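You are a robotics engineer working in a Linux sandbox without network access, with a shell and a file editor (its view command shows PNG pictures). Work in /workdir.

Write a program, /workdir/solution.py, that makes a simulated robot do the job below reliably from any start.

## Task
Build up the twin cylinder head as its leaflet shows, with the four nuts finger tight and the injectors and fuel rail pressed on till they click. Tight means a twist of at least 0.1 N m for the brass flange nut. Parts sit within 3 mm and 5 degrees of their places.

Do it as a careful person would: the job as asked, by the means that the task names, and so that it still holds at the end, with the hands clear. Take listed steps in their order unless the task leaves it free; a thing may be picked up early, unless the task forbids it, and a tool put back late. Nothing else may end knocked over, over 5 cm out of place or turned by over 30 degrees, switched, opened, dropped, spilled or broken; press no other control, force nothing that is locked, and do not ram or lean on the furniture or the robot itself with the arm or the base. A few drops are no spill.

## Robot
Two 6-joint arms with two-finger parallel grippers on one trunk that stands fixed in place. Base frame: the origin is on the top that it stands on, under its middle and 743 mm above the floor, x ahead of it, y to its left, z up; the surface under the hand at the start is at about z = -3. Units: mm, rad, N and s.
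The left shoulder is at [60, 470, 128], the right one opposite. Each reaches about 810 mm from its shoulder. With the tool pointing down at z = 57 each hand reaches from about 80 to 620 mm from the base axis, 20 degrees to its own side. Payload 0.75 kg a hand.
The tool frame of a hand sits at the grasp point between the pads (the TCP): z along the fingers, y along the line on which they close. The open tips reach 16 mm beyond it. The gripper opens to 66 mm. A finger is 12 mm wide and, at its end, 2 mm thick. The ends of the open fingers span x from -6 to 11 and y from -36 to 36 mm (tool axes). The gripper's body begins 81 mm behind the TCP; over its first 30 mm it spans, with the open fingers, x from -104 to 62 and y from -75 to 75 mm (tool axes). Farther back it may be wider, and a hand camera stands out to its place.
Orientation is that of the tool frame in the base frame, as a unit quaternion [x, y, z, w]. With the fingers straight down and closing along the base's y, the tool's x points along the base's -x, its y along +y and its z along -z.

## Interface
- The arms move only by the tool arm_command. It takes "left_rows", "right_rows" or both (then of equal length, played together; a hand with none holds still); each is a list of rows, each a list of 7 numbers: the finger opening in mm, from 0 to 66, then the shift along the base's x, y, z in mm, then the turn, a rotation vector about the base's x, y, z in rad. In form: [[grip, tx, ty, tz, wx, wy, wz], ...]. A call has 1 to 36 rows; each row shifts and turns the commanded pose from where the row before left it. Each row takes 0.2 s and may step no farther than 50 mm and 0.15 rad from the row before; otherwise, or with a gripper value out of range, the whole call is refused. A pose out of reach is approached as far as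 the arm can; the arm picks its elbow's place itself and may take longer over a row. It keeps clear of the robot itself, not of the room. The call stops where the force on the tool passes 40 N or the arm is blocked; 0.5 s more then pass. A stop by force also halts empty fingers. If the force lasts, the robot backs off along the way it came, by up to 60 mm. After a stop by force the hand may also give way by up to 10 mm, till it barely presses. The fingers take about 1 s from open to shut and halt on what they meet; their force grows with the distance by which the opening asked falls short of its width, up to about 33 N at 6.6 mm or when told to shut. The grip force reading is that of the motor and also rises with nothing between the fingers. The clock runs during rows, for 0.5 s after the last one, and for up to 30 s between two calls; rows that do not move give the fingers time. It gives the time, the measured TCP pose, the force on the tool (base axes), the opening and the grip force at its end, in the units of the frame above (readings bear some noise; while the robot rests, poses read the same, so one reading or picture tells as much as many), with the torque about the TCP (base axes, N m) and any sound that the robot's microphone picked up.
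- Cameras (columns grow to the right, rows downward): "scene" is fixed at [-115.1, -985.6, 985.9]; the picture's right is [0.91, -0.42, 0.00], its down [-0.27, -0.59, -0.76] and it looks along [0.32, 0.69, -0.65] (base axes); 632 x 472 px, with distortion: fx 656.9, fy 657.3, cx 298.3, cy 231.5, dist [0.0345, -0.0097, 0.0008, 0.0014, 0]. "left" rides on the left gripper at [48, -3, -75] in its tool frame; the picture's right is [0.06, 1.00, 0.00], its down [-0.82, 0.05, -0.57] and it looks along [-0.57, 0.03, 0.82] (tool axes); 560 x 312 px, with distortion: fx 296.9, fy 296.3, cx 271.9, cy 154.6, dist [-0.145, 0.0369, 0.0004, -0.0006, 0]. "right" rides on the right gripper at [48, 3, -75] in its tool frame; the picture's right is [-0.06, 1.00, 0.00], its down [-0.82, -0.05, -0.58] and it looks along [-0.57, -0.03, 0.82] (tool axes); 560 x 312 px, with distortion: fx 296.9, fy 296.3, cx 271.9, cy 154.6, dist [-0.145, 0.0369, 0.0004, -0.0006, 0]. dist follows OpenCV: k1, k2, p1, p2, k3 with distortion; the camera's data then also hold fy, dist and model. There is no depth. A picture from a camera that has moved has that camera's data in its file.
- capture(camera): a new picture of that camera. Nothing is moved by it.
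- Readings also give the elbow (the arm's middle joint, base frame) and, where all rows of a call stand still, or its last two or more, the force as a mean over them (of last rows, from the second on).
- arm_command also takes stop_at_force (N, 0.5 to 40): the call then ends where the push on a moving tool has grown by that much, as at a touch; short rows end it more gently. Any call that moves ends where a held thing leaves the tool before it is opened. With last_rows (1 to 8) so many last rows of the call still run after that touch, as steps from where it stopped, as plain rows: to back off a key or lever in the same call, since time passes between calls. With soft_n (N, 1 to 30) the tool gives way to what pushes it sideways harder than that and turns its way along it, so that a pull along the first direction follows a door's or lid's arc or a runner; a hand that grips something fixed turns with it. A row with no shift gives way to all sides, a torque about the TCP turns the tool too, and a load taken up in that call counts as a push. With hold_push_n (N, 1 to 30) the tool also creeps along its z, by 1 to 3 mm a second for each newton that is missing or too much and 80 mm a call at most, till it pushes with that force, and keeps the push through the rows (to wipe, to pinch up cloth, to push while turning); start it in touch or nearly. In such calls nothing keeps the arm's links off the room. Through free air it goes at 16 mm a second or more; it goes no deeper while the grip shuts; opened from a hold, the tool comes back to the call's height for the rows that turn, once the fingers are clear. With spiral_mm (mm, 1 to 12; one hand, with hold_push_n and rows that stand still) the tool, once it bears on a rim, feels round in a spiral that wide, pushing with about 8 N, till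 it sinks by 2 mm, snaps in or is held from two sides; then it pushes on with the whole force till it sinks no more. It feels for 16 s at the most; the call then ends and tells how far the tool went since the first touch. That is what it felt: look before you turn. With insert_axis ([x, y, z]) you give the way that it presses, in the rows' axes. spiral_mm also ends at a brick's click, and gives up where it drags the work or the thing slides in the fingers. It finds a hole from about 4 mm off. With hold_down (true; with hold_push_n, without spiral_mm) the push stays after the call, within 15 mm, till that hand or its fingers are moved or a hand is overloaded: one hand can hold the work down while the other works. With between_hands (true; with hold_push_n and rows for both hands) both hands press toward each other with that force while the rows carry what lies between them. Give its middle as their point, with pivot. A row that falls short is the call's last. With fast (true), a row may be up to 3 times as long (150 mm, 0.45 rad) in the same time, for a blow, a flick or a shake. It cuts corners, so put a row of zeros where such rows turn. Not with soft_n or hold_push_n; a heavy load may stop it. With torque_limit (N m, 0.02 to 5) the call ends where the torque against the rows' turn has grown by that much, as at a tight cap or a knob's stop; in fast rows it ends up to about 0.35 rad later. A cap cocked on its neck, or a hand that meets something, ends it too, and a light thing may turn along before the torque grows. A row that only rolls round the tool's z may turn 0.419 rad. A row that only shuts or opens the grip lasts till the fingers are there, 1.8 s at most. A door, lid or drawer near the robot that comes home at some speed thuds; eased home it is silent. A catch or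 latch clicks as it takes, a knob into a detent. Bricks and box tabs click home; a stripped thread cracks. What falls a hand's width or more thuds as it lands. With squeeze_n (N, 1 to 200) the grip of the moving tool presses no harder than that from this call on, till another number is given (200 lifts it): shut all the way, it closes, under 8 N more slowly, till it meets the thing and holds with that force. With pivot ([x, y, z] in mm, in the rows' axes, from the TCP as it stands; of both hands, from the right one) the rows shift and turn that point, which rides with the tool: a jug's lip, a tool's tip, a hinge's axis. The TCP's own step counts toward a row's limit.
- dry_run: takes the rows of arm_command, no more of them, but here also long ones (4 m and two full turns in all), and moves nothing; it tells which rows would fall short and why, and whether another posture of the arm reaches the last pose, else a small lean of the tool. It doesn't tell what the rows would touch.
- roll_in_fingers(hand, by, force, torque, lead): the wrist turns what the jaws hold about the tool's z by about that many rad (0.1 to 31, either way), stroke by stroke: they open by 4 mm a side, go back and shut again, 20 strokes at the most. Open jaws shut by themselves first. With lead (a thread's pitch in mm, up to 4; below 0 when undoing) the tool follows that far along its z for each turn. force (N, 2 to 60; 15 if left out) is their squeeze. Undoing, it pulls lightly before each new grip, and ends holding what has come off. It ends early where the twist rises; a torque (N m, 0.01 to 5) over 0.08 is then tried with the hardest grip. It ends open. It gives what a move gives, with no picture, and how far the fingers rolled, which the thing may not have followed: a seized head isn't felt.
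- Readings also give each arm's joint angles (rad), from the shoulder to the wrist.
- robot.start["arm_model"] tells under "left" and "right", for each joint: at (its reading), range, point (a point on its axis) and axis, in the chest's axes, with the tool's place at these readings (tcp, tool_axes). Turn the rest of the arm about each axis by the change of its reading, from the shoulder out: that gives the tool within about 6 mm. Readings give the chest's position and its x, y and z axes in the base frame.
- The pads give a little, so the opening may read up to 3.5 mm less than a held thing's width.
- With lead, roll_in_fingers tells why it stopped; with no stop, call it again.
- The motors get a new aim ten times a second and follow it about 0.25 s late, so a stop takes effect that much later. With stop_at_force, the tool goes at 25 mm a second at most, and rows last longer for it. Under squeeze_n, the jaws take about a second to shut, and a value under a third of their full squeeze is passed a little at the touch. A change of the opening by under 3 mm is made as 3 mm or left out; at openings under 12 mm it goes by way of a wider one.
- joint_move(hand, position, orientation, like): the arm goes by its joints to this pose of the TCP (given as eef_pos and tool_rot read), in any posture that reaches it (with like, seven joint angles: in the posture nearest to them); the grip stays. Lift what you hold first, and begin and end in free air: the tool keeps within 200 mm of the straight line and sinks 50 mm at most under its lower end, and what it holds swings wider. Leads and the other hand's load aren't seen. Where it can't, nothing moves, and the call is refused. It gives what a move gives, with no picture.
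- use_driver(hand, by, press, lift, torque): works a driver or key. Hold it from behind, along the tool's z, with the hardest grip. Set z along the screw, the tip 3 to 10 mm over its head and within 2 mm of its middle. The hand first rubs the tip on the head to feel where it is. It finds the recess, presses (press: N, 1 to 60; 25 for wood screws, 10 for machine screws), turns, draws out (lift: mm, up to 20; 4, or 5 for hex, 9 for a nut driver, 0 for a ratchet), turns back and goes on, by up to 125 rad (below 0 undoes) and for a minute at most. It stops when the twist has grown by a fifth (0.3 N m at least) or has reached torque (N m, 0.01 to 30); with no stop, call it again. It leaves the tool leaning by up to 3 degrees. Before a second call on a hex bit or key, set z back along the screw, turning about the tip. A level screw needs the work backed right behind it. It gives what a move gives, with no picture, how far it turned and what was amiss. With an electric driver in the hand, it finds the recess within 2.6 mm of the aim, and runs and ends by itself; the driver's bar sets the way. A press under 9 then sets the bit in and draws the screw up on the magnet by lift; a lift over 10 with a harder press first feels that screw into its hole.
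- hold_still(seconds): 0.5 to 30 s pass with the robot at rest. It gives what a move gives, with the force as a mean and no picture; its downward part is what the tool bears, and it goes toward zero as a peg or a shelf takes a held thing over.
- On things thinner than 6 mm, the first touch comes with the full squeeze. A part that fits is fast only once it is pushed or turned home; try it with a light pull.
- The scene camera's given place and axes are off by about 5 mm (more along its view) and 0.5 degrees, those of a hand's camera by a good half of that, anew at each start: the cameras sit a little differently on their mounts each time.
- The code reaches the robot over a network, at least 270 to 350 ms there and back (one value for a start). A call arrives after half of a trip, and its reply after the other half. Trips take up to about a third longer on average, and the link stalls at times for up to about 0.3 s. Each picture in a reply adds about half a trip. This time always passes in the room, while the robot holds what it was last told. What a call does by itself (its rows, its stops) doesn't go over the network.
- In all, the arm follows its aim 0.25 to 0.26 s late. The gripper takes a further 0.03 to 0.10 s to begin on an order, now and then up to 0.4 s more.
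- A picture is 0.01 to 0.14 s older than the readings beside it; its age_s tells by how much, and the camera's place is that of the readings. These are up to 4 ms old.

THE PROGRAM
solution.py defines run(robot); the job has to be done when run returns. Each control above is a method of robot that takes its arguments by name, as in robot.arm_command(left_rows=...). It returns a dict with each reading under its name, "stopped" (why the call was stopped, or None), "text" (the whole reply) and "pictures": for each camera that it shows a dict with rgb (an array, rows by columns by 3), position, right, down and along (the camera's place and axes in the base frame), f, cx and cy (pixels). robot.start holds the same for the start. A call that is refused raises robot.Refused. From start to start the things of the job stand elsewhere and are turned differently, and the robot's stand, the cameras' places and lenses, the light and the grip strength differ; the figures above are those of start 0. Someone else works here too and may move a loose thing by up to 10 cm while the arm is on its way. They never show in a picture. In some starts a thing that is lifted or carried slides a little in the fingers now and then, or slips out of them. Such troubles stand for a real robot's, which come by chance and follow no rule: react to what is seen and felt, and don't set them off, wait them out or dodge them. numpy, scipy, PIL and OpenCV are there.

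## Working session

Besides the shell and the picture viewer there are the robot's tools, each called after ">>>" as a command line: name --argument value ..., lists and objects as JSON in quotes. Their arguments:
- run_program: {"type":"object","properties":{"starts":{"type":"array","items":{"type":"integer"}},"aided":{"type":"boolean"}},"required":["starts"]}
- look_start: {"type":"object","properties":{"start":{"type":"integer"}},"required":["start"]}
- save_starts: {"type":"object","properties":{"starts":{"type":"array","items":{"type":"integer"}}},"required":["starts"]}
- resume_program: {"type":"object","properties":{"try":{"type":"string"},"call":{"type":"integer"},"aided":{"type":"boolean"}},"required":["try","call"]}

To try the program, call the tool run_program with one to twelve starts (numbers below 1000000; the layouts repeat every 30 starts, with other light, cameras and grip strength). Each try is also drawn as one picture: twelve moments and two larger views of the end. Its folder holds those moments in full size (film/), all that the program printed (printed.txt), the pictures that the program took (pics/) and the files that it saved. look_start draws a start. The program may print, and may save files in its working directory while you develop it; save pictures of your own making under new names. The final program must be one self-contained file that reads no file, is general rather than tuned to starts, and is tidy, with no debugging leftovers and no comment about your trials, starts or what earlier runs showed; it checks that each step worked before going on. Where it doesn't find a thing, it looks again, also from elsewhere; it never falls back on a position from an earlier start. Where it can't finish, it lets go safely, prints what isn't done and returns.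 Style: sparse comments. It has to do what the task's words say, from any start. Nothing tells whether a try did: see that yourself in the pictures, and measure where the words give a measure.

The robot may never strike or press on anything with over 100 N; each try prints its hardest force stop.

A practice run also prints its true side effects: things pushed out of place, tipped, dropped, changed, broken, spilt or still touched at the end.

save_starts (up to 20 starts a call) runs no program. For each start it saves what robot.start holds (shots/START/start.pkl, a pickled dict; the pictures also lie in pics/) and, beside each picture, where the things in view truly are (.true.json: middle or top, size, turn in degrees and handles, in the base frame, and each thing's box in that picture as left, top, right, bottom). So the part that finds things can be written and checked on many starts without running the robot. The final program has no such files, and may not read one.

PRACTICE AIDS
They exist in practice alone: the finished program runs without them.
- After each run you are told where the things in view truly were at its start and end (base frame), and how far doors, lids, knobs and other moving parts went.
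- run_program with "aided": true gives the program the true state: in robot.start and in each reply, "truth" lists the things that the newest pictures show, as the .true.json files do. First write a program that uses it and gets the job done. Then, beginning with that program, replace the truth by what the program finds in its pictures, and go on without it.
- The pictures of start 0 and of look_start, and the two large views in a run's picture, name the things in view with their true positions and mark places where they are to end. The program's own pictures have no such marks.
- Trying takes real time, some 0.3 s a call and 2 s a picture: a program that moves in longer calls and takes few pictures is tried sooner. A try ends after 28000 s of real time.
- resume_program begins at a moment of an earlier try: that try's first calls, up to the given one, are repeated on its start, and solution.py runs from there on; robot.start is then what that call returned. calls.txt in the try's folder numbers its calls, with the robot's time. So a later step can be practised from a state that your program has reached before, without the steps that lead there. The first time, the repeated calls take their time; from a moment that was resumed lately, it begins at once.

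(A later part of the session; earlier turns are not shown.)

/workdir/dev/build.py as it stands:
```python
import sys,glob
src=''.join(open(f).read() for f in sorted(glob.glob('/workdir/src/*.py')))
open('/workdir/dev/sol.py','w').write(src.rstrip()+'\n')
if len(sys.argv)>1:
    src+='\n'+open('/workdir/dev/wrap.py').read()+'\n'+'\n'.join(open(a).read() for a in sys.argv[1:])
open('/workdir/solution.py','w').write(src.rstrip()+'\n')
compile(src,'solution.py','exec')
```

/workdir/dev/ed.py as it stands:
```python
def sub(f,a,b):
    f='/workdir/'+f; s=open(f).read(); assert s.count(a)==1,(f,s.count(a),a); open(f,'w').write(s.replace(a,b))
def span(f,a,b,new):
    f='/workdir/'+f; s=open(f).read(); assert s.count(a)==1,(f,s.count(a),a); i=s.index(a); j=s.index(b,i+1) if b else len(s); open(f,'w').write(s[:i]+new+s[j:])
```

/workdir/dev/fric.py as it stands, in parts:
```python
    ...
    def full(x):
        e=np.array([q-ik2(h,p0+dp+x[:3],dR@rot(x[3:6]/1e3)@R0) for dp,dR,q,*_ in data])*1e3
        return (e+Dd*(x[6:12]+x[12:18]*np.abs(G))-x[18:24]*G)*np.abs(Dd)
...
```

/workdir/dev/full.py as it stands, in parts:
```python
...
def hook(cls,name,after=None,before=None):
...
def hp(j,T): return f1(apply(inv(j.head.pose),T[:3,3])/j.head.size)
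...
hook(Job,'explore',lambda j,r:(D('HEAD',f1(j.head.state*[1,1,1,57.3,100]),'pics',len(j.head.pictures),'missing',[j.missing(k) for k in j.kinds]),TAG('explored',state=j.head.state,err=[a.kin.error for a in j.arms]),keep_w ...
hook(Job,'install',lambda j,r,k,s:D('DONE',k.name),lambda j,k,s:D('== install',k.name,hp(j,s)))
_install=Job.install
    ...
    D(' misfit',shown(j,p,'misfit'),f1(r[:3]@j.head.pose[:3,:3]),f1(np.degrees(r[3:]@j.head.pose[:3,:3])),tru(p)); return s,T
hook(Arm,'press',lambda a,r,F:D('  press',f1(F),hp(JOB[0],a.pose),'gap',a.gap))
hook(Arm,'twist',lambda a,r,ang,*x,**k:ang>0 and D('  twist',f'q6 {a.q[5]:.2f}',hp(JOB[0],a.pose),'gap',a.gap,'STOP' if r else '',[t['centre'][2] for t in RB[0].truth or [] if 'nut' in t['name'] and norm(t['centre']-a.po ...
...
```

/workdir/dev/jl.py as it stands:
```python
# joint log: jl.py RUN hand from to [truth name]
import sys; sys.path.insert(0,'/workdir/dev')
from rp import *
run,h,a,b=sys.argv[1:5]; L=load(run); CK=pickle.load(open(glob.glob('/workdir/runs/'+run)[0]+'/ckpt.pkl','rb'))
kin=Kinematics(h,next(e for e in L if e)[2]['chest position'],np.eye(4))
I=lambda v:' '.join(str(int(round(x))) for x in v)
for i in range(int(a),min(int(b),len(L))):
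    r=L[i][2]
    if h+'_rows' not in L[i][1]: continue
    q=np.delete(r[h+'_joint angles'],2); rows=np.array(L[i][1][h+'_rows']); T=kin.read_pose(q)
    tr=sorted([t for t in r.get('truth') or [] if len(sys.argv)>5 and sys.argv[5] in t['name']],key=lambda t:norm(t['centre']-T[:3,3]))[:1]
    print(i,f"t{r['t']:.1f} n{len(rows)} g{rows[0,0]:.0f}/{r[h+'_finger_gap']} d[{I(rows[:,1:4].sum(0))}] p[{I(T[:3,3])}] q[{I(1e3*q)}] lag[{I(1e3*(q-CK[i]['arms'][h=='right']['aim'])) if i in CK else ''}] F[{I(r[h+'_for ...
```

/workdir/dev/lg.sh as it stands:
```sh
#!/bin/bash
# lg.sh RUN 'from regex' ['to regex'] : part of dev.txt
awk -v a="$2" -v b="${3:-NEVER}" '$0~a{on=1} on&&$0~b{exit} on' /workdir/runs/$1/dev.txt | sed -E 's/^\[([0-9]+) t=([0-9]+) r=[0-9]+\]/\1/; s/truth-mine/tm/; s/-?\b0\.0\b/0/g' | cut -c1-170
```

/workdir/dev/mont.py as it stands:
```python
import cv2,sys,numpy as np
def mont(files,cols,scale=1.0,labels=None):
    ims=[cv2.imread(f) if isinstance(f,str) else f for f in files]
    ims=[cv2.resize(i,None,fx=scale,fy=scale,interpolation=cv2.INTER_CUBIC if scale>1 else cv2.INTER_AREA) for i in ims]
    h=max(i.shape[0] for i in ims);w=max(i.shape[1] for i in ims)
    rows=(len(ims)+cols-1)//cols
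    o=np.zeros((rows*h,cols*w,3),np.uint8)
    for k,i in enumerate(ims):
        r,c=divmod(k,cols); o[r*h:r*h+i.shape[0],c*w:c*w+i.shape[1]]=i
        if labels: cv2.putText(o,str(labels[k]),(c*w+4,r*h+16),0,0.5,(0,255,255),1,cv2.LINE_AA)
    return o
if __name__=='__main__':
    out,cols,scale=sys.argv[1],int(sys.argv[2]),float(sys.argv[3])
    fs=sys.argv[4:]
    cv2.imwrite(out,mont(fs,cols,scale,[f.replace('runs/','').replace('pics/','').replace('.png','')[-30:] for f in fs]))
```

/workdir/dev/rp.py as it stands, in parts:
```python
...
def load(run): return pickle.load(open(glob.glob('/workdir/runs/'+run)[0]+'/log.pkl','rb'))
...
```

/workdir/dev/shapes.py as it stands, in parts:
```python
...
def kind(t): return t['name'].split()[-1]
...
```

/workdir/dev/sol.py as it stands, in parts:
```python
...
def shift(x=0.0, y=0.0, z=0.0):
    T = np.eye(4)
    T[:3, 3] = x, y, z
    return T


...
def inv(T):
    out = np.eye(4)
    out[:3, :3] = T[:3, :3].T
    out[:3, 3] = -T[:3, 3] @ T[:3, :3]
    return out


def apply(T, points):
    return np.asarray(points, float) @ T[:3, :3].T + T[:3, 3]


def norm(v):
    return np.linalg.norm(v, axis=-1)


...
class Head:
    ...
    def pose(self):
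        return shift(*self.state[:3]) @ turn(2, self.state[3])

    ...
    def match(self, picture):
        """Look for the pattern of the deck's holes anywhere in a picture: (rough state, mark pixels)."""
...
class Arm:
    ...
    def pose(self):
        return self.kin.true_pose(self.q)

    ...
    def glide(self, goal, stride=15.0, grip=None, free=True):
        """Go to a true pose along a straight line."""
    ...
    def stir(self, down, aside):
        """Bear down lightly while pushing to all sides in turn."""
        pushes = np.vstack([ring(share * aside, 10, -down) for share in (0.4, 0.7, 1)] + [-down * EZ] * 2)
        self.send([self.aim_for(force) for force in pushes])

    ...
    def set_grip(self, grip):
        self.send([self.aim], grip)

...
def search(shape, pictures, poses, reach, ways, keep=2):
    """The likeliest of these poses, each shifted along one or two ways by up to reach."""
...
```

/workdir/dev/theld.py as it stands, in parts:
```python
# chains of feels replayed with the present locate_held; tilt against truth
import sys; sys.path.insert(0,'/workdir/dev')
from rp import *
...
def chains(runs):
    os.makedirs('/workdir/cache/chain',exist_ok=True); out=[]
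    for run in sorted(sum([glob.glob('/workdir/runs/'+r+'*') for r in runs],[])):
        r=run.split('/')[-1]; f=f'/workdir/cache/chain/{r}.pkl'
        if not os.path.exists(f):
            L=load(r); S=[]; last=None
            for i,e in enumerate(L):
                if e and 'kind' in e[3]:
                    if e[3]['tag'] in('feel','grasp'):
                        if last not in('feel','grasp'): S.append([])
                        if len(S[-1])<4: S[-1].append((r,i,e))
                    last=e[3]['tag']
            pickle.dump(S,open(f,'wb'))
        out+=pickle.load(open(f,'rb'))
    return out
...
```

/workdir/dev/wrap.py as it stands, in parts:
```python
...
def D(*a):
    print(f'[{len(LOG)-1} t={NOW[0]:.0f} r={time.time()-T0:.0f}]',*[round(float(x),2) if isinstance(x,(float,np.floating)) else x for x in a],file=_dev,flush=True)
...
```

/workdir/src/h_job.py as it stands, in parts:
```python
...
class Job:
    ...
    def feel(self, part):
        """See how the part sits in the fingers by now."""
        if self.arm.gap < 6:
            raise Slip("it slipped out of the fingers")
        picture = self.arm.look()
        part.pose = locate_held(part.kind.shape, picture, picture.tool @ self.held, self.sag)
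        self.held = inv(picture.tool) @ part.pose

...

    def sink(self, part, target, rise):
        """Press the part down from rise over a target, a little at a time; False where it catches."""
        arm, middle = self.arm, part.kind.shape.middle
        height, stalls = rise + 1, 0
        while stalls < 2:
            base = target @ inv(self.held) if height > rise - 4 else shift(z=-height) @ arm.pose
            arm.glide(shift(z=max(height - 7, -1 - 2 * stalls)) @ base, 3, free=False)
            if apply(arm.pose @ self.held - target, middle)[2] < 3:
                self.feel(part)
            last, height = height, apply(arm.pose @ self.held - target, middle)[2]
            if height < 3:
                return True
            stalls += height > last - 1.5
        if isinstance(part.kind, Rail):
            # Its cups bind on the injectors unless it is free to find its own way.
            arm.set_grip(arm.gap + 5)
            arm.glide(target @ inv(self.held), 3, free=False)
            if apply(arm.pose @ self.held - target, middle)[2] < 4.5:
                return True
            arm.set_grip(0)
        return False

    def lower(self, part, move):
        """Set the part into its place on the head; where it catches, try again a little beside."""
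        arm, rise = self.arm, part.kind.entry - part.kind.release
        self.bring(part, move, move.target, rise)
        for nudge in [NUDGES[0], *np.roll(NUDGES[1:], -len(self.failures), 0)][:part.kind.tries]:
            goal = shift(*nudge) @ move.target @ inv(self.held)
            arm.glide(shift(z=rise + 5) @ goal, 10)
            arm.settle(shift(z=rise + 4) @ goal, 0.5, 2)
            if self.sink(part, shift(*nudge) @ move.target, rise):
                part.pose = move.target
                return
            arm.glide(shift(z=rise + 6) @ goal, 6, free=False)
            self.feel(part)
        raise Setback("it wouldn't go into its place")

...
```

```bash
cd /workdir && python3 - <<'E'
import sys; sys.path.insert(0,'/workdir/dev')
from ed import *
span('src/h_job.py','    def sink(self','    def lower(','''    def sink(self, part, target, rise):
        """Work the part down from rise over a target, a little at a time; False where it stays caught."""
        def offset():
            return apply(arm.pose @ self.held - target, part.kind.shape.middle)

        arm, height, stalls, caught = self.arm, rise + 1, 0, False
        while stalls < 2:
            base = target @ inv(self.held) if height > rise - 4 else shift(z=-height) @ arm.pose
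            wanted = max(height - (4 if caught else 7), -1 - 2 * stalls)
            arm.glide(shift(z=wanted) @ base, 3, free=False)
            caught = offset()[2] > max(wanted + 2.5, 3)
            if caught:
                arm.stir(5 + 2 * stalls, 2.5 + stalls)
            if offset()[2] < 3:
                self.feel(part)
            last, height = height, offset()[2]
            if norm(offset()[:2]) > 5:
                return False
            if height < 3:
                return True
            stalls += height > last - 1.5
        if isinstance(part.kind, Rail):
            # Its cups bind on the injectors unless it is free to find its own way.
            arm.set_grip(arm.gap + 5)
            arm.glide(target @ inv(self.held), 3, free=False)
            if offset()[2] < 4.5:
                return True
            arm.set_grip(0)
        return False

''')
sub('dev/full.py',"hook(Arm,'press'","hook(Arm,'stir',lambda a,r,*F:D('  stir',a._at,hp(JOB[0],a.pose@JOB[0].held)),lambda a,*F:setattr(a,'_at',hp(JOB[0],a.pose@JOB[0].held)))\nhook(Arm,'press'")
E
python3 dev/build.py dev/full.py
cat > dev/sm.py <<'E'
# short summary of runs: sm.py RUNGLOB
import sys,glob,re
for f in sorted(sum([glob.glob('/workdir/runs/'+a+'*/dev.txt') for a in sys.argv[1:]],[])):
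    o=f.split('/')[-2]
    for l in open(f):
        m=re.match(r'\[(\d+) t=(\d+) r=(\d+)\] *(.*)',l)
        if not m: 
            if 'Error' in l: o+=' '+l.strip()
            continue
        n,t=m[1],m[4]
        if t.startswith('== install'): o+=f'\n {n} {t.split()[2][:3]}:'
        elif t.startswith('plan'): w=t.split(); s=f' {w[1][0].upper()}{w[3]}g{w[5]}{"" if "SEAT" in t else "s"}'; o+=s if not o.endswith(s) else ''
        elif t.startswith('SETBACK'): o+=f' [{n} {t[11:50]}]'
        elif t.startswith('sink False'): o+=f' {n}F'
        elif t.startswith('stir'): o+=' ~'
        elif t.startswith('seek'): o+=f' seek{t.split("missing ")[1][0]}'
        elif t.startswith('misfit'):
            v=re.findall(r'\[(.*?)\]',t); a=[float(x) for x in (v[0]+' '+v[1]).split()]; tl=re.search(r'tilt (\d+)',t)
            o+=f' m{t.split()[1][1:]}/z{a[2]:.0f}/r{max(map(abs,a[3:])):.0f}({tl and tl[1]})'
        elif t.startswith('!'):
            o+=' T' if 'torque' in t else ' snap' if 'snap' in t else f' {n}!'+re.sub(r"stopped in row|hand|'stopped'|the |[{}':!]",'',t)[:50]
        elif t.startswith('HEAD'): o+=' '+t[5:]
        elif t.startswith('end'): o+=f' end {n} t{m[2]} r{m[3]}'
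    L=o.split('\n'); print(L[0]); print(' |'.join(L[1:]))
E
python3 dev/sm.py 030_start121
```

```text
030_start121 [330.7 48.2 65.8 -7.3 93.4] pics 27 missing [0, 0, 0, 0, 0, 0]
 80 tap: L0g0 m.86/z-1/r1(0) | 105 tap: L0g0 m.77/z-1/r1(0) | 125 tap: L0g0 m.79/z-0/r1(0) | 152 tap: L1g0 172F 179F 186F m.91/z-1/r0(0) | 199 cam: L0g10 m.51/z-1/r3(2) | 228 cap: L1g20 [230 spot : it wasn't where it should be] seek0 L1g20 m.66/z-2/r1(0) | 262 cap: R0g20 m.70/z-1/r1(0) | 287 nut: L5g0 | 374 nut: R7g0s L0g0 | 483 nut: R0g0 | 571 nut: R0g0 590!   3 (right ) held thing left tool [590 twist : it slipped out of the fingers] | 660 inj: R13g133s L1g2 snap m.55/z-0/r0(0) | 712 inj: R23g143s R12g132s L1g2 snap m.66/z1/r0(0) | 784 fue: R15g66s L7g71 m.66/z3/r1(0) snap m.83/z1/r0(0) end 834 t1543 r1235
```

>>> run_program --starts '[125,120,123,124]' --aided true

```text
start 125: the program ran to its end; ended at 1636 s after 830 calls; force stops 1, the hardest at 63 N; side effects: none; picture: runs/032_start125/film.png
truly, at the start (base frame, mm): shimmed tappet middle [340.0, 358.0, 11.0], turned -15.0 degrees; shimmed tappet middle [597.0, 391.0, 11.0], turned 122.0 degrees; shimmed tappet middle [141.0, 110.0, 11.0], turned 55.0 degrees; shimmed tappet middle [657.0, 244.0, 11.0], turned 87.0 degrees; camshaft middle [491.0, 173.0, 21.0], turned 83.0 degrees; cam bearing cap middle [495.0, -21.0, 7.0], turned -62.0 degrees; cam bearing cap middle [383.0, -175.0, 7.0], turned 88.0 degrees; brass flange nut middle [112.0, -18.0, 4.0], turned -117.0 degrees; brass flange nut middle [430.0, -298.0, 4.0], turned 105.0 degrees; brass flange nut middle [520.0, -237.0, 4.0], turned -49.0 degrees; port injector middle [475.0, -127.0, 7.0], turned 69.0 degrees; port injector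 middle [318.0, -143.0, 7.0], turned -4.0 degrees; fuel rail middle [106.0, -201.0, 8.0], turned 75.0 degrees; cylinder head leaflet middle [656.0, -22.0, 127.0], turned -90.0 degrees; long lead boot middle [274.0, 518.0, 7.0], turned -1.0 degrees; long lead boot middle [316.0, 525.0, 7.0], turned -1.0 degrees
truly, at the end (base frame, mm): shimmed tappet middle [335.0, -25.0, 80.0], turned -161.0 degrees; shimmed tappet middle [335.0, 16.0, 80.0], turned -111.0 degrees; shimmed tappet middle [336.0, 61.0, 80.0], turned -41.0 degrees; shimmed tappet middle [336.0, 101.0, 80.0], turned -162.0 degrees; camshaft middle [336.0, 60.0, 112.0], turned -91.0 degrees; cam bearing cap middle [334.0, -63.0, 123.0], turned -91.0 degrees; cam bearing cap middle [336.0, 139.0, 123.0], turned 88.0 degrees; brass flange nut middle [312.0, 139.0, 140.0], turned 137.0 degrees; brass flange nut middle [361.0, 139.0, 140.0], turned -166.0 degrees; brass flange nut middle [310.0, -62.0, 140.0], turned -175.0 degrees; brass flange nut middle [359.0, -63.0, 140.0], turned -65.0 degrees; port injector middle [250.0, -4.0, 63.0], turned -90.0 degrees; port injector middle [251.0, 82.0, 63.0], turned -91.0 degrees; fuel rail middle [255.0, 39.0, 102.0], turned 90.0 degrees; long lead boot middle [316.0, 525.0, 7.0], turned -1.0 degrees; long lead boot middle [274.0, 518.0, 7.0], turned -1.0 degrees
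The cylinder head is built up.

start 120: the program ran to its end; ended at 1857 s after 1000 calls; force stops 0; side effects: none; picture: runs/032_start120/film.png
truly, at the start (base frame, mm): shimmed tappet middle [329.0, 347.0, 9.0], turned -4.0 degrees; shimmed tappet middle [476.0, 68.0, 9.0], turned 150.0 degrees; shimmed tappet middle [204.0, 48.0, 9.0], turned 57.0 degrees; shimmed tappet middle [554.0, -5.0, 9.0], turned 99.0 degrees; camshaft middle [310.0, 269.0, 18.0], turned 177.0 degrees; cam bearing cap middle [431.0, -459.0, 6.0], turned 152.0 degrees; cam bearing cap middle [507.0, -66.0, 6.0], turned 95.0 degrees; brass flange nut middle [369.0, -331.0, 3.0], turned -41.0 degrees; brass flange nut middle [415.0, -243.0, 3.0], turned -48.0 degrees; brass flange nut middle [339.0, -208.0, 3.0], turned 121.0 degrees; brass flange nut middle [394.0, -284.0, 3.0], turned -57.0 degrees; port injector middle [251.0, -73.0, 6.0], turned -22.0 degrees; port injector middle [83.0, -242.0, 6.0], turned -38.0 degrees; fuel rail middle [513.0, -175.0, 7.0], turned -32.0 degrees; cylinder head leaflet middle [691.0, -72.0, 123.0], turned -88.0 degrees; long lead boot middle [293.0, 431.0, 7.0], turned 1.0 degrees
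truly, at the end (base frame, mm): shimmed tappet middle [369.0, -66.0, 71.0], turned 141.0 degrees; shimmed tappet middle [368.0, -26.0, 71.0], turned 177.0 degrees; shimmed tappet middle [367.0, 10.0, 71.0], turned -98.0 degrees; camshaft middle [368.0, -28.0, 99.0], turned -89.0 degrees; cam bearing cap middle [367.0, 44.0, 109.0], turned -88.0 degrees; cam bearing cap middle [371.0, -136.0, 109.0], turned -90.0 degrees; brass flange nut middle [389.0, 44.0, 124.0], turned -10.0 degrees; brass flange nut middle [349.0, -136.0, 124.0], turned -100.0 degrees; brass flange nut middle [393.0, -135.0, 124.0], turned 147.0 degrees; brass flange nut middle [345.0, 43.0, 124.0], turned -7.0 degrees; port injector middle [294.0, -86.0, 56.0], turned -89.0 degrees; port injector middle [292.0, -9.0, 56.0], turned -90.0 degrees; fuel rail middle [297.0, -48.0, 90.0], turned 91.0 degrees; long lead boot middle [335.0, 440.0, 7.0], turned 1.0 degrees; long lead boot middle [293.0, 431.0, 7.0], turned 1.0 degrees; long lead boot middle [251.0, 439.0, 7.0], turned 1.0 degrees
The cylinder head is built up.

start 123: the program ran to its end; ended at 2558 s after 1312 calls; force stops 1, the hardest at 40 N; side effects: none; picture: runs/032_start123/film.png
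truly, at the start (base frame, mm): shimmed tappet middle [155.0, 217.0, 8.0], turned -27.0 degrees; shimmed tappet middle [237.0, 336.0, 8.0], turned -36.0 degrees; shimmed tappet middle [506.0, -50.0, 8.0], turned 16.0 degrees; shimmed tappet middle [382.0, 336.0, 8.0], turned -28.0 degrees; camshaft middle [410.0, 152.0, 18.0], turned 173.0 degrees; cam bearing cap middle [366.0, -362.0, 4.0], turned -159.0 degrees; cam bearing cap middle [157.0, -44.0, 4.0], turned 40.0 degrees; brass flange nut middle [212.0, 157.0, 1.0], turned 159.0 degrees; brass flange nut middle [490.0, -147.0, 1.0], turned -112.0 degrees; brass flange nut middle [509.0, -345.0, 1.0], turned -42.0 degrees; brass flange nut middle [358.0, -250.0, 1.0], turned 177.0 degrees; port injector middle [521.0, 51.0, 4.0], turned -148.0 degrees; port injector middle [442.0, -379.0, 4.0], turned 9.0 degrees; fuel rail middle [190.0, -248.0, 5.0], turned 58.0 degrees; cylinder head leaflet middle [667.0, -44.0, 119.0], turned -94.0 degrees; long lead boot middle [308.0, 467.0, 4.0], turned -2.0 degrees
truly, at the end (base frame, mm): shimmed tappet middle [354.0, -36.0, 76.0], turned -137.0 degrees; shimmed tappet middle [358.0, 48.0, 76.0], turned 99.0 degrees; shimmed tappet middle [352.0, -76.0, 76.0], turned -120.0 degrees; shimmed tappet middle [356.0, 8.0, 76.0], turned 91.0 degrees; camshaft middle [356.0, 8.0, 107.0], turned -92.0 degrees; cam bearing cap middle [351.0, -113.0, 118.0], turned 88.0 degrees; cam bearing cap middle [358.0, 85.0, 118.0], turned 88.0 degrees; brass flange nut middle [335.0, 86.0, 135.0], turned 49.0 degrees; brass flange nut middle [327.0, -112.0, 135.0], turned -22.0 degrees; brass flange nut middle [375.0, -114.0, 135.0], turned -119.0 degrees; brass flange nut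 middle [383.0, 84.0, 135.0], turned -16.0 degrees; port injector middle [270.0, -53.0, 60.0], turned -94.0 degrees; port injector middle [273.0, 32.0, 60.0], turned -94.0 degrees; fuel rail middle [285.0, -11.0, 95.0], turned 101.0 degrees; long lead boot middle [308.0, 467.0, 4.0], turned -2.0 degrees; long lead boot middle [350.0, 474.0, 4.0], turned -2.0 degrees
Stopped (fuel rail: it wasn't found). Not fitted: 1 x fuel rail.

start 124: the program ran to its end; ended at 1936 s after 1041 calls; force stops 6, the hardest at 40 N; side effects: none; picture: runs/032_start124/film.png
truly, at the start (base frame, mm): shimmed tappet middle [559.0, 231.0, 12.0], turned 135.0 degrees; shimmed tappet middle [129.0, 301.0, 12.0], turned 25.0 degrees; shimmed tappet middle [402.0, 343.0, 12.0], turned -84.0 degrees; shimmed tappet middle [267.0, 335.0, 12.0], turned 159.0 degrees; camshaft middle [279.0, 155.0, 22.0], turned 179.0 degrees; cam bearing cap middle [425.0, -12.0, 8.0], turned -139.0 degrees; cam bearing cap middle [227.0, -280.0, 8.0], turned -48.0 degrees; brass flange nut middle [181.0, -104.0, 5.0], turned -20.0 degrees; brass flange nut middle [570.0, -308.0, 5.0], turned 90.0 degrees; brass flange nut middle [135.0, -209.0, 5.0], turned 113.0 degrees; brass flange nut middle [436.0, 56.0, 5.0], turned -60.0 degrees; port injector middle [501.0, 143.0, 8.0], turned 157.0 degrees; port injector middle [345.0, -210.0, 8.0], turned 21.0 degrees; fuel rail middle [157.0, -160.0, 9.0], turned -4.0 degrees; cylinder head leaflet middle [634.0, -49.0, 138.0], turned -96.0 degrees
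truly, at the end (base frame, mm): shimmed tappet middle [322.0, 46.0, 78.0], turned -146.0 degrees; shimmed tappet middle [318.0, 7.0, 78.0], turned 135.0 degrees; shimmed tappet middle [310.0, -74.0, 78.0], turned 157.0 degrees; shimmed tappet middle [313.0, -36.0, 78.0], turned -122.0 degrees; camshaft middle [318.0, 7.0, 109.0], turned -96.0 degrees; cam bearing cap middle [305.0, -110.0, 119.0], turned -96.0 degrees; cam bearing cap middle [325.0, 81.0, 119.0], turned -96.0 degrees; brass flange nut middle [282.0, -108.0, 135.0], turned 159.0 degrees; brass flange nut middle [329.0, -113.0, 135.0], turned 142.0 degrees; brass flange nut middle [349.0, 79.0, 135.0], turned -25.0 degrees; brass flange nut middle [303.0, 84.0, 135.0], turned -139.0 degrees; port injector middle [231.0, -47.0, 62.0], turned -97.0 degrees; port injector middle [240.0, 35.0, 62.0], turned -95.0 degrees; fuel rail middle [240.0, -6.0, 99.0], turned 84.0 degrees; long lead boot middle [343.0, 472.0, 9.0], turned -6.0 degrees; long lead boot middle [300.0, 469.0, 9.0], turned -6.0 degrees
The cylinder head is built up.
```

```bash
cd /workdir; python3 dev/sm.py 032
```

```text
032_start120 [368.9 -46.9 72.7 0.8 95.3] pics 29 missing [0, 0, 0, 0, 0, 0]
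 82 tap: R0g0 m.51/z1/r1(0) | 107 tap: L8g0s R0g0 ~ m.56/z2/r0(0) | 148 tap: L2g2 ~ m.39/z2/r0(0) | 176 tap: L11g7s L0g1 ~ m.26/z1/r1(0) | 223 cam: L8g2 ~ 252!   5 (left ) held thing left tool [252 press : it slipped out of the fingers] m.47/z-1/r33(40) [262 inspect : it doesn't sit right] R5g5 m.49/z-1/r6(6) [295 inspect : it doesn't sit right] R3g0 ~ m.60/z-1/r8(7) [331 inspect : it doesn't sit right] R5g5 m.47/z-1/r2(1) | 367 cap: R7g24 m.59/z-1/r1(0) | 392 cap: R3g23 m.70/z-0/r1(0) | 421 nut: R8g0s L0g0 | 524 nut: R8g0s L0g0 | 628 nut: R1g0 | 706 nut: R9g2s R0g0 | 799 inj: R16g85s ~ L1g2 ~ m.72/z2/r30(0) [857 inspect : it doesn't sit right] R3g3 snap m.58/z1/r0(0) | 893 inj: R23g227s R1g2 ~ 934F ~ snap m.50/z1/r0(0) | 956 fue: R7g64 m.78/z2/r0(0) snap m.81/z1/r0(0) end 1000 t1857 r1451
032_start123 [355.9 -12.9 79.0 -2.1 104.9] pics 28 missing [0, 0, 0, 0, 0, 0]
 82 tap: R3g3 ~ 108F m.29/z2/r0(0) | 121 tap: L1g3 m.47/z2/r0(0) | 149 tap: L0g1 m.21/z-1/r1(0) | 177 tap: L0g0 ~ m.29/z2/r1(0) | 204 cam: L6g1 m.57/z-2/r26(25) [235 inspect : it doesn't sit right] L5g3 m.52/z-1/r7(7) [276 inspect : it doesn't sit right] L7g1 m.56/z-2/r8(7) [314 inspect : it doesn't sit right] L4g0 m.59/z-0/r7(7) | 353 cap: L1g20 m.54/z-0/r1(0) | 381 cap: R1g20 m.64/z0/r1(0) | 412 nut: L0g0 | 489 nut: R8g0s L0g0 | 592 nut: R0g0 | 669 nut: R0g0 | 742 inj: R12g139s L0g3 snap m.52/z2/r1(0) | 798 inj: L19g139s R0g3 ~ 844F ~ m.39/z2/r9(0) [866 inspect : it doesn't sit right] R1g3 snap m.53/z1/r0(0) | 900 fue: R13g65 ~ m.15/z2/r2(5) 937!   4 (right ) force on tool passed its limit at 40 m.13/z9/r3(10) [943 inspect : it wasn't where it should be] seek0 L3g74 [1000 spot : it wasn't where it should be] seek1 [1054 choose : it wasn't found] seek0 L29g6s [1107 spot : it wasn't where it should be] seek1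 [1160 choose : it wasn't found] seek1 [1211 choose : it wasn't found] seek1 [1260 choose : it wasn't found] seek1 [1311 choose : it wasn't found] [1311 install : fuel rail: it wasn't found] end 1312 t2558 r1922
032_start124 [310.9 -17.1 80.6 -5.9 101.8] pics 28 missing [0, 0, 0, 0, 0, 0]
 80 tap: L2g5 m.65/z1/r1(0) | 106 tap: L1g2 m.50/z2/r1(0) | 132 tap: L1g0 ~ m.43/z2/r0(0) | 157 tap: L1g2 ~ m.32/z2/r0(0) | 182 cam: L5g6 m.61/z-1/r7(7) [211 inspect : it doesn't sit right] L2g7 m.48/z-1/r2(2) | 246 cap: R7g20s L0g20 m.56/z-1/r1(0) | 287 cap: R3g25 m.71/z-1/r1(0) | 319 nut: L1g0 | 401 nut: R7g0s L0g0 | 512 nut: R4g0 | 587 nut: R10g4s R0g0 | 684 inj: R13g139s ~ ~ ~ 709F ~ L1g3 snap m.54/z1/r1(0) | 763 inj: L23g84s L14g132s R1g3 ~ snap m.61/z1/r1(0) | 840 fue: R19g66s L11g73 m.10/z2/r2(10) 892!   3 (left ) force on tool passed its limit at 40  m.23/z0/r1(10) [898 click_home : it didn't click] 911!   4 (left ) force on tool passed its limit at 40  m.23/z1/r1(10) [917 click_home : it didn't click] 930!   4 (left ) force on tool passed its limit at 40  m.23/z1/r1(10) [936 click_home : it didn't click] 949!   4 (left ) force on tool passed its limit at 40  m.21/z0/r1(10) [955 click_home : it didn't click] 969!   3 (left ) force on tool passed its limit at 40  m.21/z1/r1(10) [975 click_home : it didn't click] 989!   3 (left ) force on tool passed its limit at 40  m.24/z6/r4(10) [995 inspect : it doesn't sit right] R0g74 m.76/z2/r0(0) snap m.78/z2/r0(0) end 1041 t1936 r1484
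032_start125 [334.7 41.0 84.1 -0.2 106.4] pics 28 missing [0, 0, 0, 0, 0, 0]
 80 tap: L1g2 91!   6 (left ) held thing left tool [91 pick : it slipped out of the fingers] L1g2 ~ m.54/z1/r1(0) | 119 tap: L0g0 ~ m.48/z2/r1(0) | 143 tap: L0g0 m.49/z1/r1(0) | 167 tap: L3g4 m.20/z-2/r0(0) | 194 cam: L13g15 195!   5 (left ) force on tool passed its limit at 63  [195 travel : the arm was blocked] L13g14 211!   4 (left ) held thing left tool [211 pick : it slipped out of the fingers] L13g14 m.49/z-1/r0(0) | 252 cap: R11g20s L0g20 m.55/z-1/r2(0) | 293 cap: R4g25 m.53/z-1/r1(0) | 318 nut: L0g1 [330 start_nut : the wrist is at its limit] L1g0 | 412 nut: R8g0s L0g0 | 498 nut: R0g0 | 576 nut: R4g0 R5g0 | 650 inj: R12g137s ~ L0g3 ~ snap m.52/z1/r1(0) | 703 inj: R23g84s R12g132s ~ 748F ~ L0g2 L1g2 snap m.75/z0/r0(0) | 791 fue: L12g73 ~ m.79/z2/r0(0) snap m.87/z1/r0(0) end 830 t1636 r1240
```

```bash
cd /workdir && dev/lg.sh 032_start123 'install fuel' 'seek' | cut -c1-140 | grep -v found; dev/lg.sh 032_start124 'install fuel' 'SETBACK' | cut -c1-140 | grep -v "press"
```

```text
900 == install fuel rail [-75.0 0 22.5]
900 plan right cost 13 grip 65 from [192.8 -247.2 5.9] SEAT
902  spot 0.92 [-0.8 -0.1 0.4] z 0.4 tm [-2.0 -0.8 -1.3] tilt 97 yaw 58.0
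904  spot 0.89 [0.1 0.1 0.3] z 0.7 tm [-2.1 -0.9 -1.6] tilt 97 yaw 58.0
909  grasp 0.84 gap 0 [0.8 -0.2 -0.7][-0.3 0 -0.1] at [-144.0 -230.7 -69.6] tm [-2.0 -0.9 -1.8] tilt 97 yaw 58.0
914  feel 0.60 gap 0 [0.8 -0.2 -0.7][-0.3 0 -0.1] at [-75.3 0.2 59.6] tm [-1.1 -1.1 0.6] tilt 0 yaw 88.0
918   stir [-75.4 0.7 31.5] [-76.0 -0.7 23.8]
919  feel 0.59 gap 0 [0.8 -0.2 -0.7][-0.3 0 -0.1] at [-75.8 -0.3 23.8] tm [-0.3 -1.7 0.2] tilt 0 yaw 88.0
919  sink True [-76.0 -0.7 23.8] 
925  misfit 0.15 [-0.6 -0.2 1.8] [0 -1.6 0.2] tm [8.3 0.2 -3.3] tilt 5 yaw 102.0
932   press [0 0 -10.0] [-76.3 -1.7 44.9] gap 0
933   press [0 0 -15.0] [-76.5 -2.4 44.3] gap 0
934   press [0 0 -19.0] [-76.6 -2.0 44.4] gap 0
935   press [0 0 -23.0] [-76.4 -2.4 44.3] gap 0
936   press [0 0 -26.0] [-76.9 -2.6 44.6] gap 0
937   ! {'stopped': 'stopped in row 4 (right hand): the force on the tool passed its limit at 40 N (the readings are from after the stop)'}
937   press [0 0 -29.0] [-76.6 -3.0 45.0] gap 0
943  misfit 0.13 [2.4 0 8.8] [-3.4 0.8 0.4] tm [5.2 -0.8 -10.3] tilt 10 yaw 101.0
943 SETBACK in inspect : it wasn't where it should be
840 == install fuel rail [-75.0 0 22.5]
840 plan right cost 19 grip 66 from [152.7 -161.7 9.6] stage [100.0 94.1 8.9]
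842  spot 0.85 [0.3 -0.5 0.2] z 0.1 tm [4.0 2.2 -0.8] tilt 97 yaw -4.0
844  spot 0.82 [0 -0.1 0.2] z 0.3 tm [4.1 2.3 -1.0] tilt 97 yaw -4.0
848  grasp 0.81 gap -0.1 [0.4 0.1 -0.1][0.2 0 0.2] at [-139.6 -163.4 -69.7] tm [4.1 3.1 -1.4] tilt 97 yaw -4.0
851  feel 0.80 gap -0.1 [0.3 0 3.0][0.2 0 0.2] at [-217.0 88.6 -45.7] tm [4.6 3.9 -0.8] tilt 97 yaw 0
856 plan left cost 11 grip 73 from [100.0 100.0 9.6] SEAT
859  spot 0.77 [0.5 0.5 -0.1] z -0.3 tm [4.5 3.5 -0.5] tilt 97 yaw 0
861  spot 0.80 [-0.1 -0.2 -0.2] z -0.6 tm [4.7 3.7 -0.3] tilt 97 yaw 0
865  grasp 0.71 gap -0.1 [-0.5 0 -0.3][0.1 -0.1 -0.1] at [-217.1 87.5 -70.6] tm [4.9 4.0 -0.5] tilt 97 yaw 0
869  feel 0.61 gap -0.1 [-0.5 0 -0.3][0.1 -0.1 -0.1] at [-74.5 -0.6 58.4] tm [5.6 3.9 0.9] tilt 0 yaw 84.0
876  feel 0.60 gap -0.1 [-0.5 0 -0.3][0.1 -0.1 -0.1] at [-75.7 -0.3 25.6] tm [4.8 3.5 0.3] tilt 1 yaw 84.0
876  sink True [-75.8 -0.2 25.7] 
883  misfit 0.10 [-0.7 -0.1 1.8] [-0.1 -1.5 -0.6] tm [11.8 0.3 4.7] tilt 10 yaw 76.0
892   ! {'stopped': 'stopped in row 3 (left hand): the force on the tool passed its limit at 40 N (the readings are from after the stop)'}
898  misfit 0.23 [-0.2 0 0.5] [-0.9 0 0.1] tm [10.3 0.3 5.9] tilt 10 yaw 76.0
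```

```bash
cd /workdir && python3 dev/jl.py 032_start123 right 918 927 rail | cut -c1-190; python3 dev/jl.py 032_start124 left 875 885 rail | cut -c1-190;  python3 dev/jl.py 032_start125 left 190 200 camsh | cut -c1-190; dev/lg.sh 032_start125 'install cam' 'install cap' | cut -c1-150; dev/lg.sh 032_start125 'install nut' 'SETBACK' | cut -c1-150; python3 dev/jl.py 032_start125 left 327 331 | cut -c1-190
```

```text
918 t1653.8 n32 g0/16.8 d[1 -11 -18] p[270 -23 103] q[1536 595 1861 -1730 1391 -2227] lag[2 -23 -10 -39 5 0] F[2 3 12]  tr[276 -12 98] 0 88
920 t1655.6 n1 g24/25.0 d[0 0 0] p[270 -26 100] q[1536 600 1861 -1716 1395 -2222] lag[2 -18 -10 -25 9 5] F[0 5 7]  tr[276 -11 99] 0 87
921 t1657.5 n5 g24/24.0 d[-10 -6 22] p[263 -34 101] q[1557 590 1878 -1682 1426 -2211] lag[-3 18 -8 -4 -4 2] F[0 6 -2]  tr[276 -11 99] 0 87
922 t1659.3 n5 g40/40.8 d[1 -20 0] p[260 -43 102] q[1567 585 1890 -1653 1459 -2175] lag[-1 18 -8 -5 -5 2] F[4 23 -7]  tr[276 -11 99] 0 87
924 t1666.5 n29 g40/40.1 d[19 33 55] p[283 -25 168] q[1086 517 1028 52 1609 -1840] lag[-2 -22 12 3 2 -7] F[-3 -7 -2]  tr[285 -10 95] 5 102
926 t1673.0 n25 g0/0.0 d[-3 10 1] p[278 -15 168] q[1121 543 981 7 1623 1173] lag[-1 -20 9 1 -4 -2] F[-3 -6 -2]  tr[285 -10 95] 5 102
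875 t1629.1 n5 g0/16.2 d[0 -4 -1] p[197 -20 104] q[1522 475 2176 -2480 1176 1286] lag[2 -22 9 -2 -3 3] F[0 2 2]  tr[239 -6 101] 1 84
877 t1631.0 n1 g24/23.0 d[0 0 0] p[197 -20 106] q[1522 471 2176 -2482 1180 1279] lag[2 -26 9 -4 1 -4] F[-3 4 2]  tr[239 -6 101] 1 84
878 t1632.9 n5 g24/23.5 d[-14 20 15] p[186 -3 106] q[1557 442 2243 -2452 1216 1290] lag[-3 15 -6 -4 -6 -2] F[1 -3 -4]  tr[240 -6 101] 1 83
879 t1634.8 n5 g40/39.4 d[10 33 -3] p[188 26 106] q[1573 407 2332 -2405 1279 1319] lag[0 16 -7 -3 -3 0] F[-5 -4 -4]  tr[240 -6 100] 0 83
881 t1643.3 n36 g40/39.4 d[28 30 106] p[223 61 224] q[1230 253 1253 -82 1595 2719] lag[-343 -138 -1086 2320 313 1400] F[-2 5 -3]  tr[246 -9 104] 10 76
882 t1645.0 n4 g40/39.4 d[25 -74 -53] p[247 -12 169] q[1232 555 962 -80 1583 2723] lag[-1 -22 11 0 -1 -3] F[-3 7 -3]  tr[246 -9 104] 10 76
884 t1649.7 n15 g0/0.0 d[-6 -3 -1] p[243 -15 168] q[1244 592 902 -89 1634 1162] lag[-3 -18 4 2 0 4] F[-2 8 -3]  tr[246 -9 104] 10 76
190 t394.2 n5 g40/39.8 d[-3 -11 24] p[330 81 111] q[1121 559 1204 -379 1578 -1030] lag[-2 -18 8 -1 -4 2] F[-2 5 -2]  tr[491 173 21] 13 83
191 t396.3 n5 g56/56.0 d[-8 -11 30] p[323 70 144] q[1143 567 1080 -377 1689 -1051] lag[-2 -21 6 -1 -3 0] F[-2 7 -2]  tr[491 173 21] 13 83
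193 t401.6 n19 g56/56.0 d[-3 51 -4] p[318 118 146] q[953 -3 1943 -47 689 -45] lag[3 -15 -6 0 1 -1] F[1 -1 2]  tr[491 173 21] 13 83
195 t404.5 n9 g66/65.8 d[145 38 -40] p[325 112 147] q[951 40 1874 -58 754 164] lag[0 -7 -1 0 -1 0] F[-2 -1 6] in row 5  tr[491 173 21] 13 83
196 t405.7 n1 g66/65.8 d[0 0 4] p[325 113 147] q[951 40 1874 -58 756 161] lag[0 0 0 0 2 -3] F[2 -3 -1]  tr[491 173 21] 13 83
197 t406.8 n1 g66/65.8 d[0 0 0] p[325 113 147] q[951 40 1874 -58 756 161] lag[0 0 0 0 2 -3] F[2 -4 0]  tr[491 173 21] 13 83
198 t408.7 n5 g66/65.8 d[-7 7 28] p[318 121 168] q[953 -19 1873 -56 810 157] lag[-1 11 10 0 -5 -7] F[0 0 -4]  tr[491 173 21] 13 83
199 t410.6 n5 g66/65.8 d[-10 13 29] p[309 133 198] q[955 -91 1852 -56 901 155] lag[-2 13 7 -2 -3 -9] F[1 0 -4]  tr[491 173 21] 13 83
194 == install camshaft [0 0 28.7]
194 plan left cost 13 grip 15 from [489.2 184.8 21.5] SEAT
195   ! {'stopped': 'stopped in row 5 (left hand): the force on the tool passed its limit at 63 N (the readings are from after the stop)'}
195 SETBACK in travel : the arm was blocked
199 plan left cost 13 grip 14 from [489.2 184.8 21.5] SEAT
201  spot 0.53 [-0.2 0.3 1.1] z 0.5 tm [1.9 -12.1 -1.6] tilt 13 yaw 83.0
203  spot 0.53 [0.2 -0.1 -0.4] z -0.1 tm [1.7 -12.0 -1.2] tilt 13 yaw 83.0
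210  grasp 0.27 gap 0.5 [-3.1 0.6 1.8][1.3 3.0 0] at [146.1 146.5 -55.9] tm [1.6 -12.7 -4.4] tilt 10 yaw 83.0
211   ! {'stopped': 'stopped in row 4 (left hand): the held thing left the tool'}
211 SETBACK in pick : it slipped out of the fingers
216 plan left cost 13 grip 14 from [489.2 184.8 21.5] SEAT
218  spot 0.56 [-0.3 1.5 1.1] z 0.6 tm [2.1 -11.3 -1.7] tilt 9 yaw 82.0
220  spot 0.53 [0.3 0.1 -0.5] z 0 tm [1.8 -11.4 -1.1] tilt 9 yaw 82.0
228  grasp 0.49 gap 0.5 [-3.2 0.1 0.2][0 0 0.1] at [146.3 148.7 -59.3] tm [1.6 -12.0 -1.0] tilt 9 yaw 82.0
230  feel 0.49 gap 0.5 [-3.2 0.1 0.2][0 0 0.1] at [146.0 147.5 -32.3] tm [2.0 -10.7 -0.9] tilt 9 yaw 82.0
233  feel 0.48 gap 0.5 [-3.2 0.1 0.2][0 0 0.1] at [1.5 1.1 70.7] tm [0.7 6.2 -0.4] tilt 1 yaw -91.0
242  feel 0.50 gap 0.5 [-3.2 0.1 0.2][0 0 0.1] at [-0.2 0.6 28.6] tm [0.5 5.7 -0.7] tilt 1 yaw -91.0
242  sink True [-0.2 1.1 28.4] 
243   press [0 0 -8.0] [8.1 40.6 51.6] gap 55.4
244   press [0 0 -8.0] [8.1 40.6 51.6] gap 55.4
245   press [0 0 -8.0] [8.1 40.6 51.6] gap 55.4
252  misfit 0.49 [0 0.3 -1.3] [-0.2 0 0.1] tm [1.2 6.0 -1.3] tilt 0 yaw -91.0
252 DONE camshaft
318 == install nut [-23.1 94.0 47.4]
318 plan left cost 0 grip 1 from [113.5 -16.3 5.2] SEAT
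321  spot 0.78 [-0.1 -0.2 -0.1] z -0.1 tm [-1.3 -1.5 -1.1] tilt 0 yaw -117.0
323  spot 0.81 [0.4 0.2 -0.2] z -0.3 tm [-1.8 -1.7 -0.9] tilt 0 yaw -117.0
327  grasp 0.81 gap -0.6 [0.2 0 0.1][0 0 0] at [-207.5 -55.3 -80.9] tm [-1.7 -1.1 -0.8] tilt 0 yaw -119.0
330  feel 0.53 gap -0.6 [0.2 0 0.1][0 0 0] at [-24.5 93.3 77.9] tm [1.9 -2.4 -1.8] tilt 0 yaw 157.0
328 t647.8 n6 g0/12.9 d[1 -6 53] p[111 -21 39] q[1480 574 1367 -35 1196 1429] lag[4 19 9 -1 -6 0] F[0 0 -2] 
329 t652.2 n18 g0/12.9 d[196 165 134] p[311 134 184] q[944 206 1450 -31 1480 -579] lag[2 18 -8 -1 -2 2] F[3 -6 1] 
```

```bash
cd /workdir && python3 dev/jl.py 032_start125 left 204 212 camsh | cut -c1-190; dev/lg.sh 032_start120 'install cam' 'install cap' | grep -v "spot\|press" | cut -c1-135 | sed 's/ yaw.*//; s/gap [-0-9.]* //';  python3 dev/jl.py 032_start120 left 246 258 camsh | cut -c1-190
```

```text
204 t421.8 n5 g66/65.8 d[12 -5 -10] p[466 152 48] q[759 396 1747 -478 562 -2231] lag[1 -18 8 9 3 -5] F[-4 3 1]  tr[491 173 21] 13 83
205 t423.0 n1 g66/65.8 d[0 -1 -1] p[467 151 48] q[759 398 1745 -478 557 -2236] lag[1 -19 7 5 2 -5] F[-6 5 3]  tr[491 173 21] 13 83
206 t424.1 n1 g66/65.8 d[0 2 -1] p[468 151 50] q[763 398 1742 -496 564 -2222] lag[5 -19 4 -3 -1 1] F[-6 5 14]  tr[491 173 21] 13 83
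207 t425.2 n1 g66/65.8 d[-3 2 -5] p[468 151 48] q[759 400 1742 -482 560 -2232] lag[2 -18 -8 1 3 -1] F[-2 2 5]  tr[491 173 21] 13 83
208 t427.1 n5 g66/65.8 d[6 -3 0] p[469 150 50] q[759 401 1737 -485 559 -2239] lag[5 -31 6 7 11 -16] F[-11 8 14]  tr[491 173 21] 13 83
209 t428.8 n1 g0/55.4 d[0 0 0] p[470 151 50] q[757 401 1737 -487 559 -2236] lag[3 -31 6 5 11 -13] F[-11 9 22]  tr[491 172 21] 10 83
211 t431.8 n6 g0/0.0 d[4 -2 73] p[475 148 85] q[756 346 1703 -457 609 -2276] lag[0 -15 -5 -1 -2 0] F[0 0 1] in row 4  tr[491 175 21] 9 82
223 == install camshaft [0 0 28.7]
223 plan left cost 8 grip 2 from [305.5 266.7 17.0] SEAT
235  grasp 0.41 [-4.9 0.1 1.6][-0.1 6.2 0.1] at [-75.2 329.7 -59.8] tm [5.1 1.4 1.4] tilt 13
237  feel 0.49 [-4.9 0.1 1.6][-0.1 6.2 0.1] at [-76.9 329.4 -31.5] tm [4.7 1.7 2.3] tilt 14
239  feel 0.39 [-4.9 0.1 1.6][-0.1 6.2 0.1] at [-1.7 -0.4 72.8] tm [-1.1 8.9 0] tilt 0
249   stir [-0.3 1.5 32.8] [-3.4 1.4 25.9]
250  feel 0.51 [-2.9 0 0.5][-0.2 -8.8 0.2] at [0 0.9 29.3] tm [-0.7 8.6 -0.5] tilt 13
250  sink True [0.2 1.5 29.3] 
252   ! {'stopped': 'stopped in row 5 (left hand): the held thing left the tool'}
262  misfit 0.47 [-0.1 -1.0 -1.2] [0.1 -33.0 0.2] tm [-0.7 8.5 0.1] tilt 40
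262 SETBACK in inspect : it doesn't sit right
262 plan right cost 5 grip 5 from [368.7 -36.5 98.9] SEAT
272  grasp 0.47 [0 -0.2 1.1][-0.4 0.3 -0.1] at [0.3 0.8 27.0] tm [0 8.7 0.5] tilt 38
274  feel 0.47 [0 -0.2 1.1][-0.4 0.3 -0.1] at [2.5 -3.8 53.1] tm [-0.3 9.1 0.7] tilt 37
276  feel 0.53 [0 -0.2 1.1][-0.4 0.3 -0.1] at [1.1 0.4 73.3] tm [0.2 9.1 1.4] tilt 3
285  feel 0.47 [0 -0.2 1.1][-0.4 0.3 -0.1] at [-0.6 0.5 28.6] tm [-0.1 8.0 1.8] tilt 3
285  sink True [-0.5 -0.6 28.7] 
295  misfit 0.49 [-0.2 -1.0 -1.0] [-0.1 6.3 -0.1] tm [-0.6 8.5 -0.1] tilt 6
295 SETBACK in inspect : it doesn't sit right
299 plan right cost 3 grip 0 from [368.6 -36.5 99.1] SEAT
309  grasp 0.43 [-0.6 0 -0.5][-0.5 0.6 -0.4] at [0 -0.7 28.0] tm [0.4 9.2 -0.5] tilt 8
311  feel 0.46 [-0.6 0 -0.5][-0.5 0.6 -0.4] at [-0.3 -2.4 56.6] tm [-0.6 8.7 -0.7] tilt 8
313  feel 0.44 [-0.6 0 -0.5][-0.5 0.6 -0.4] at [-0.2 -1.3 70.9] tm [0.4 8.8 -0.3] tilt 2
320   stir [0.3 0.6 31.0] [-2.8 -1.5 26.9]
321  feel 0.39 [2.2 0 -0.4][-0.4 -10.1 -0.6] at [-0.9 -1.4 28.3] tm [0 8.9 -0.7] tilt 4
321  sink True [-0.9 -1.5 28.4] 
331  misfit 0.60 [-0.2 -1.1 -0.8] [-0.1 -7.9 0] tm [-0.5 8.6 -0.3] tilt 7
331 SETBACK in inspect : it doesn't sit right
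335 plan right cost 5 grip 5 from [368.5 -36.6 99.3] SEAT
344  grasp 0.56 [-0.7 -0.3 0.4][-0.6 -0.1 0] at [-0.6 0.6 27.3] tm [-0.2 8.0 0.3] tilt 7
346  feel 0.56 [-0.7 -0.3 0.4][-0.6 -0.1 0] at [-0.6 0 55.8] tm [-0.2 8.5 0.1] tilt 7
348  feel 0.56 [-0.7 -0.3 0.4][-0.6 -0.1 0] at [0.5 0.7 71.7] tm [-0.2 8.8 0.8] tilt 1
357  feel 0.51 [-0.7 -0.3 0.4][-0.6 -0.1 0] at [-1.0 -0.3 29.0] tm [0.2 7.8 0.6] tilt 1
357  sink True [-1.1 -1.1 29.4] 
367  misfit 0.47 [-0.2 -0.8 -0.9] [-0.1 2.1 0] tm [-0.5 8.3 -0.2] tilt 1
367 DONE camshaft
246 t476.3 n6 g0/49.3 d[1 -1 -38] p[354 0 130] q[1225 569 1208 -675 1225 1496] lag[-1 -30 -8 6 5 -11] F[0 0 -4]  tr[366 -27 112] 0 -90
247 t478.1 n5 g0/49.3 d[0 0 -5] p[354 1 125] q[1225 571 1220 -677 1216 1508] lag[-1 -32 -5 8 6 -8] F[0 -1 -3]  tr[366 -27 108] 0 -89
248 t479.9 n5 g0/49.3 d[-1 1 -5] p[354 2 122] q[1225 571 1234 -686 1204 1531] lag[-1 -32 -6 -3 6 8] F[1 -1 -3]  tr[367 -26 104] 1 -89
249 t487.2 n32 g0/49.3 d[-9 2 -11] p[352 2 115] q[1220 571 1243 -656 1190 1524] lag[-5 -36 -5 -29 -18 -7] F[8 -13 1]  tr[368 -26 100] 13 -89
251 t489.9 n5 g0/49.3 d[-8 0 -14] p[348 1 111] q[1216 571 1243 -616 1187 1520] lag[-4 -42 -19 -49 -9 -4] F[9 -12 8]  tr[368 -26 100] 30 -89
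252 t492.0 n5 g0/0.0 d[-4 -1 -3] p[338 -3 102] q[1220 572 1255 -564 1164 1524] lag[0 -16 -4 -2 0 0] F[-1 0 0] in row 5  tr[368 -26 99] 41 -89
253 t493.2 n1 g0/0.0 d[1 -1 10] p[339 -5 104] q[1218 572 1248 -565 1162 1524] lag[-2 17 0 -1 -1 0] F[2 -3 0]  tr[368 -26 99] 41 -89
254 t494.4 n1 g0/0.0 d[1 0 -9] p[340 -5 104] q[1218 572 1250 -571 1155 1527] lag[0 0 2 -6 -7 3] F[-3 3 -1]  tr[368 -26 99] 41 -89
255 t495.8 n1 g18/14.6 d[0 0 0] p[341 -2 105] q[1216 572 1246 -571 1176 1527] lag[-2 0 -2 -6 14 3] F[-10 13 8]  tr[368 -28 99] 41 -89
256 t497.7 n5 g18/17.1 d[-12 3 31] p[332 -2 121] q[1236 552 1229 -571 1223 1524] lag[-2 20 6 -2 -3 1] F[1 -2 -2]  tr[368 -28 99] 40 -89
257 t499.7 n5 g34/33.9 d[-19 1 26] p[313 -1 147] q[1272 510 1211 -567 1295 1524] lag[-1 19 9 -4 -3 5] F[1 -1 -2]  tr[368 -28 99] 40 -89
```

```bash
cd /workdir && cat > /tmp/t.py <<'E'
import sys,re; sys.path.insert(0,'/workdir/dev')
from rp import *
for run in sys.argv[1:]:
    L=load(run); on=False
    for l in open(f'/workdir/runs/{run}/dev.txt'):
        if '== install' in l: on='camshaft' in l
        if not on: continue
        n=int(re.match(r'\[(\d+)',l)[1])
        if 'plan' in l: g=l.split('grip ')[1].split()[0]
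        if 'grasp' in l or 'feel' in l: h=re.search(r'gap \S+ (\S+ \S+ \S+ \S+ \S+)',l)[1]
        if 'sink True' in l:
            print(run[-3:],n,'g',g,h,l.split('True')[1][:12],end=' ')
            for i in range(n-4,n+9):
                tr=[t['tilt'] for t in L[i][2].get('truth') or [] if 'camsh' in t['name']]
                rows=[v for k,v in L[i][1].items() if 'rows' in k]
                if rows: print(f"{'o' if rows[0][0][0]>0 else 'r' if len(rows[0])==1 else ''}{tr and tr[0]}",end=' ')
                elif i==n: print('|',end=' ')
            print()
E
python3 /tmp/t.py 029_start61 029_start67 029_start52 030_start121 032_start120 032_start123 032_start124 032_start125
```

```text
t61 102 g 10 [0.3 0.2 -0.1][0.1 -0.0 0.1]  [0.7 0.2 30 r1 r1 1 1 | r1 o8 o8 o8 o8 o8 o8 
t61 135 g 11 [-2.1 0.1 1.4][0.1 3.2 0.1]  [-1.1 0.9 3 r4 r3 3 3 | r3 o8 o8 o8 o8 o8 o8 
t61 164 g 10 [1.1 0.2 0.6][0.1 -2.2 0.1]  [0.2 0.1 30 0 r0 0 0 | r0 o3 o3 o3 o3 Traceback (most recent call last):
  File "/tmp/t.py", line 14, in <module>
    tr=[t['tilt'] for t in L[i][2].get('truth') or [] if 'camsh' in t['name']]
                           ~^^^
IndexError: list index out of range
```

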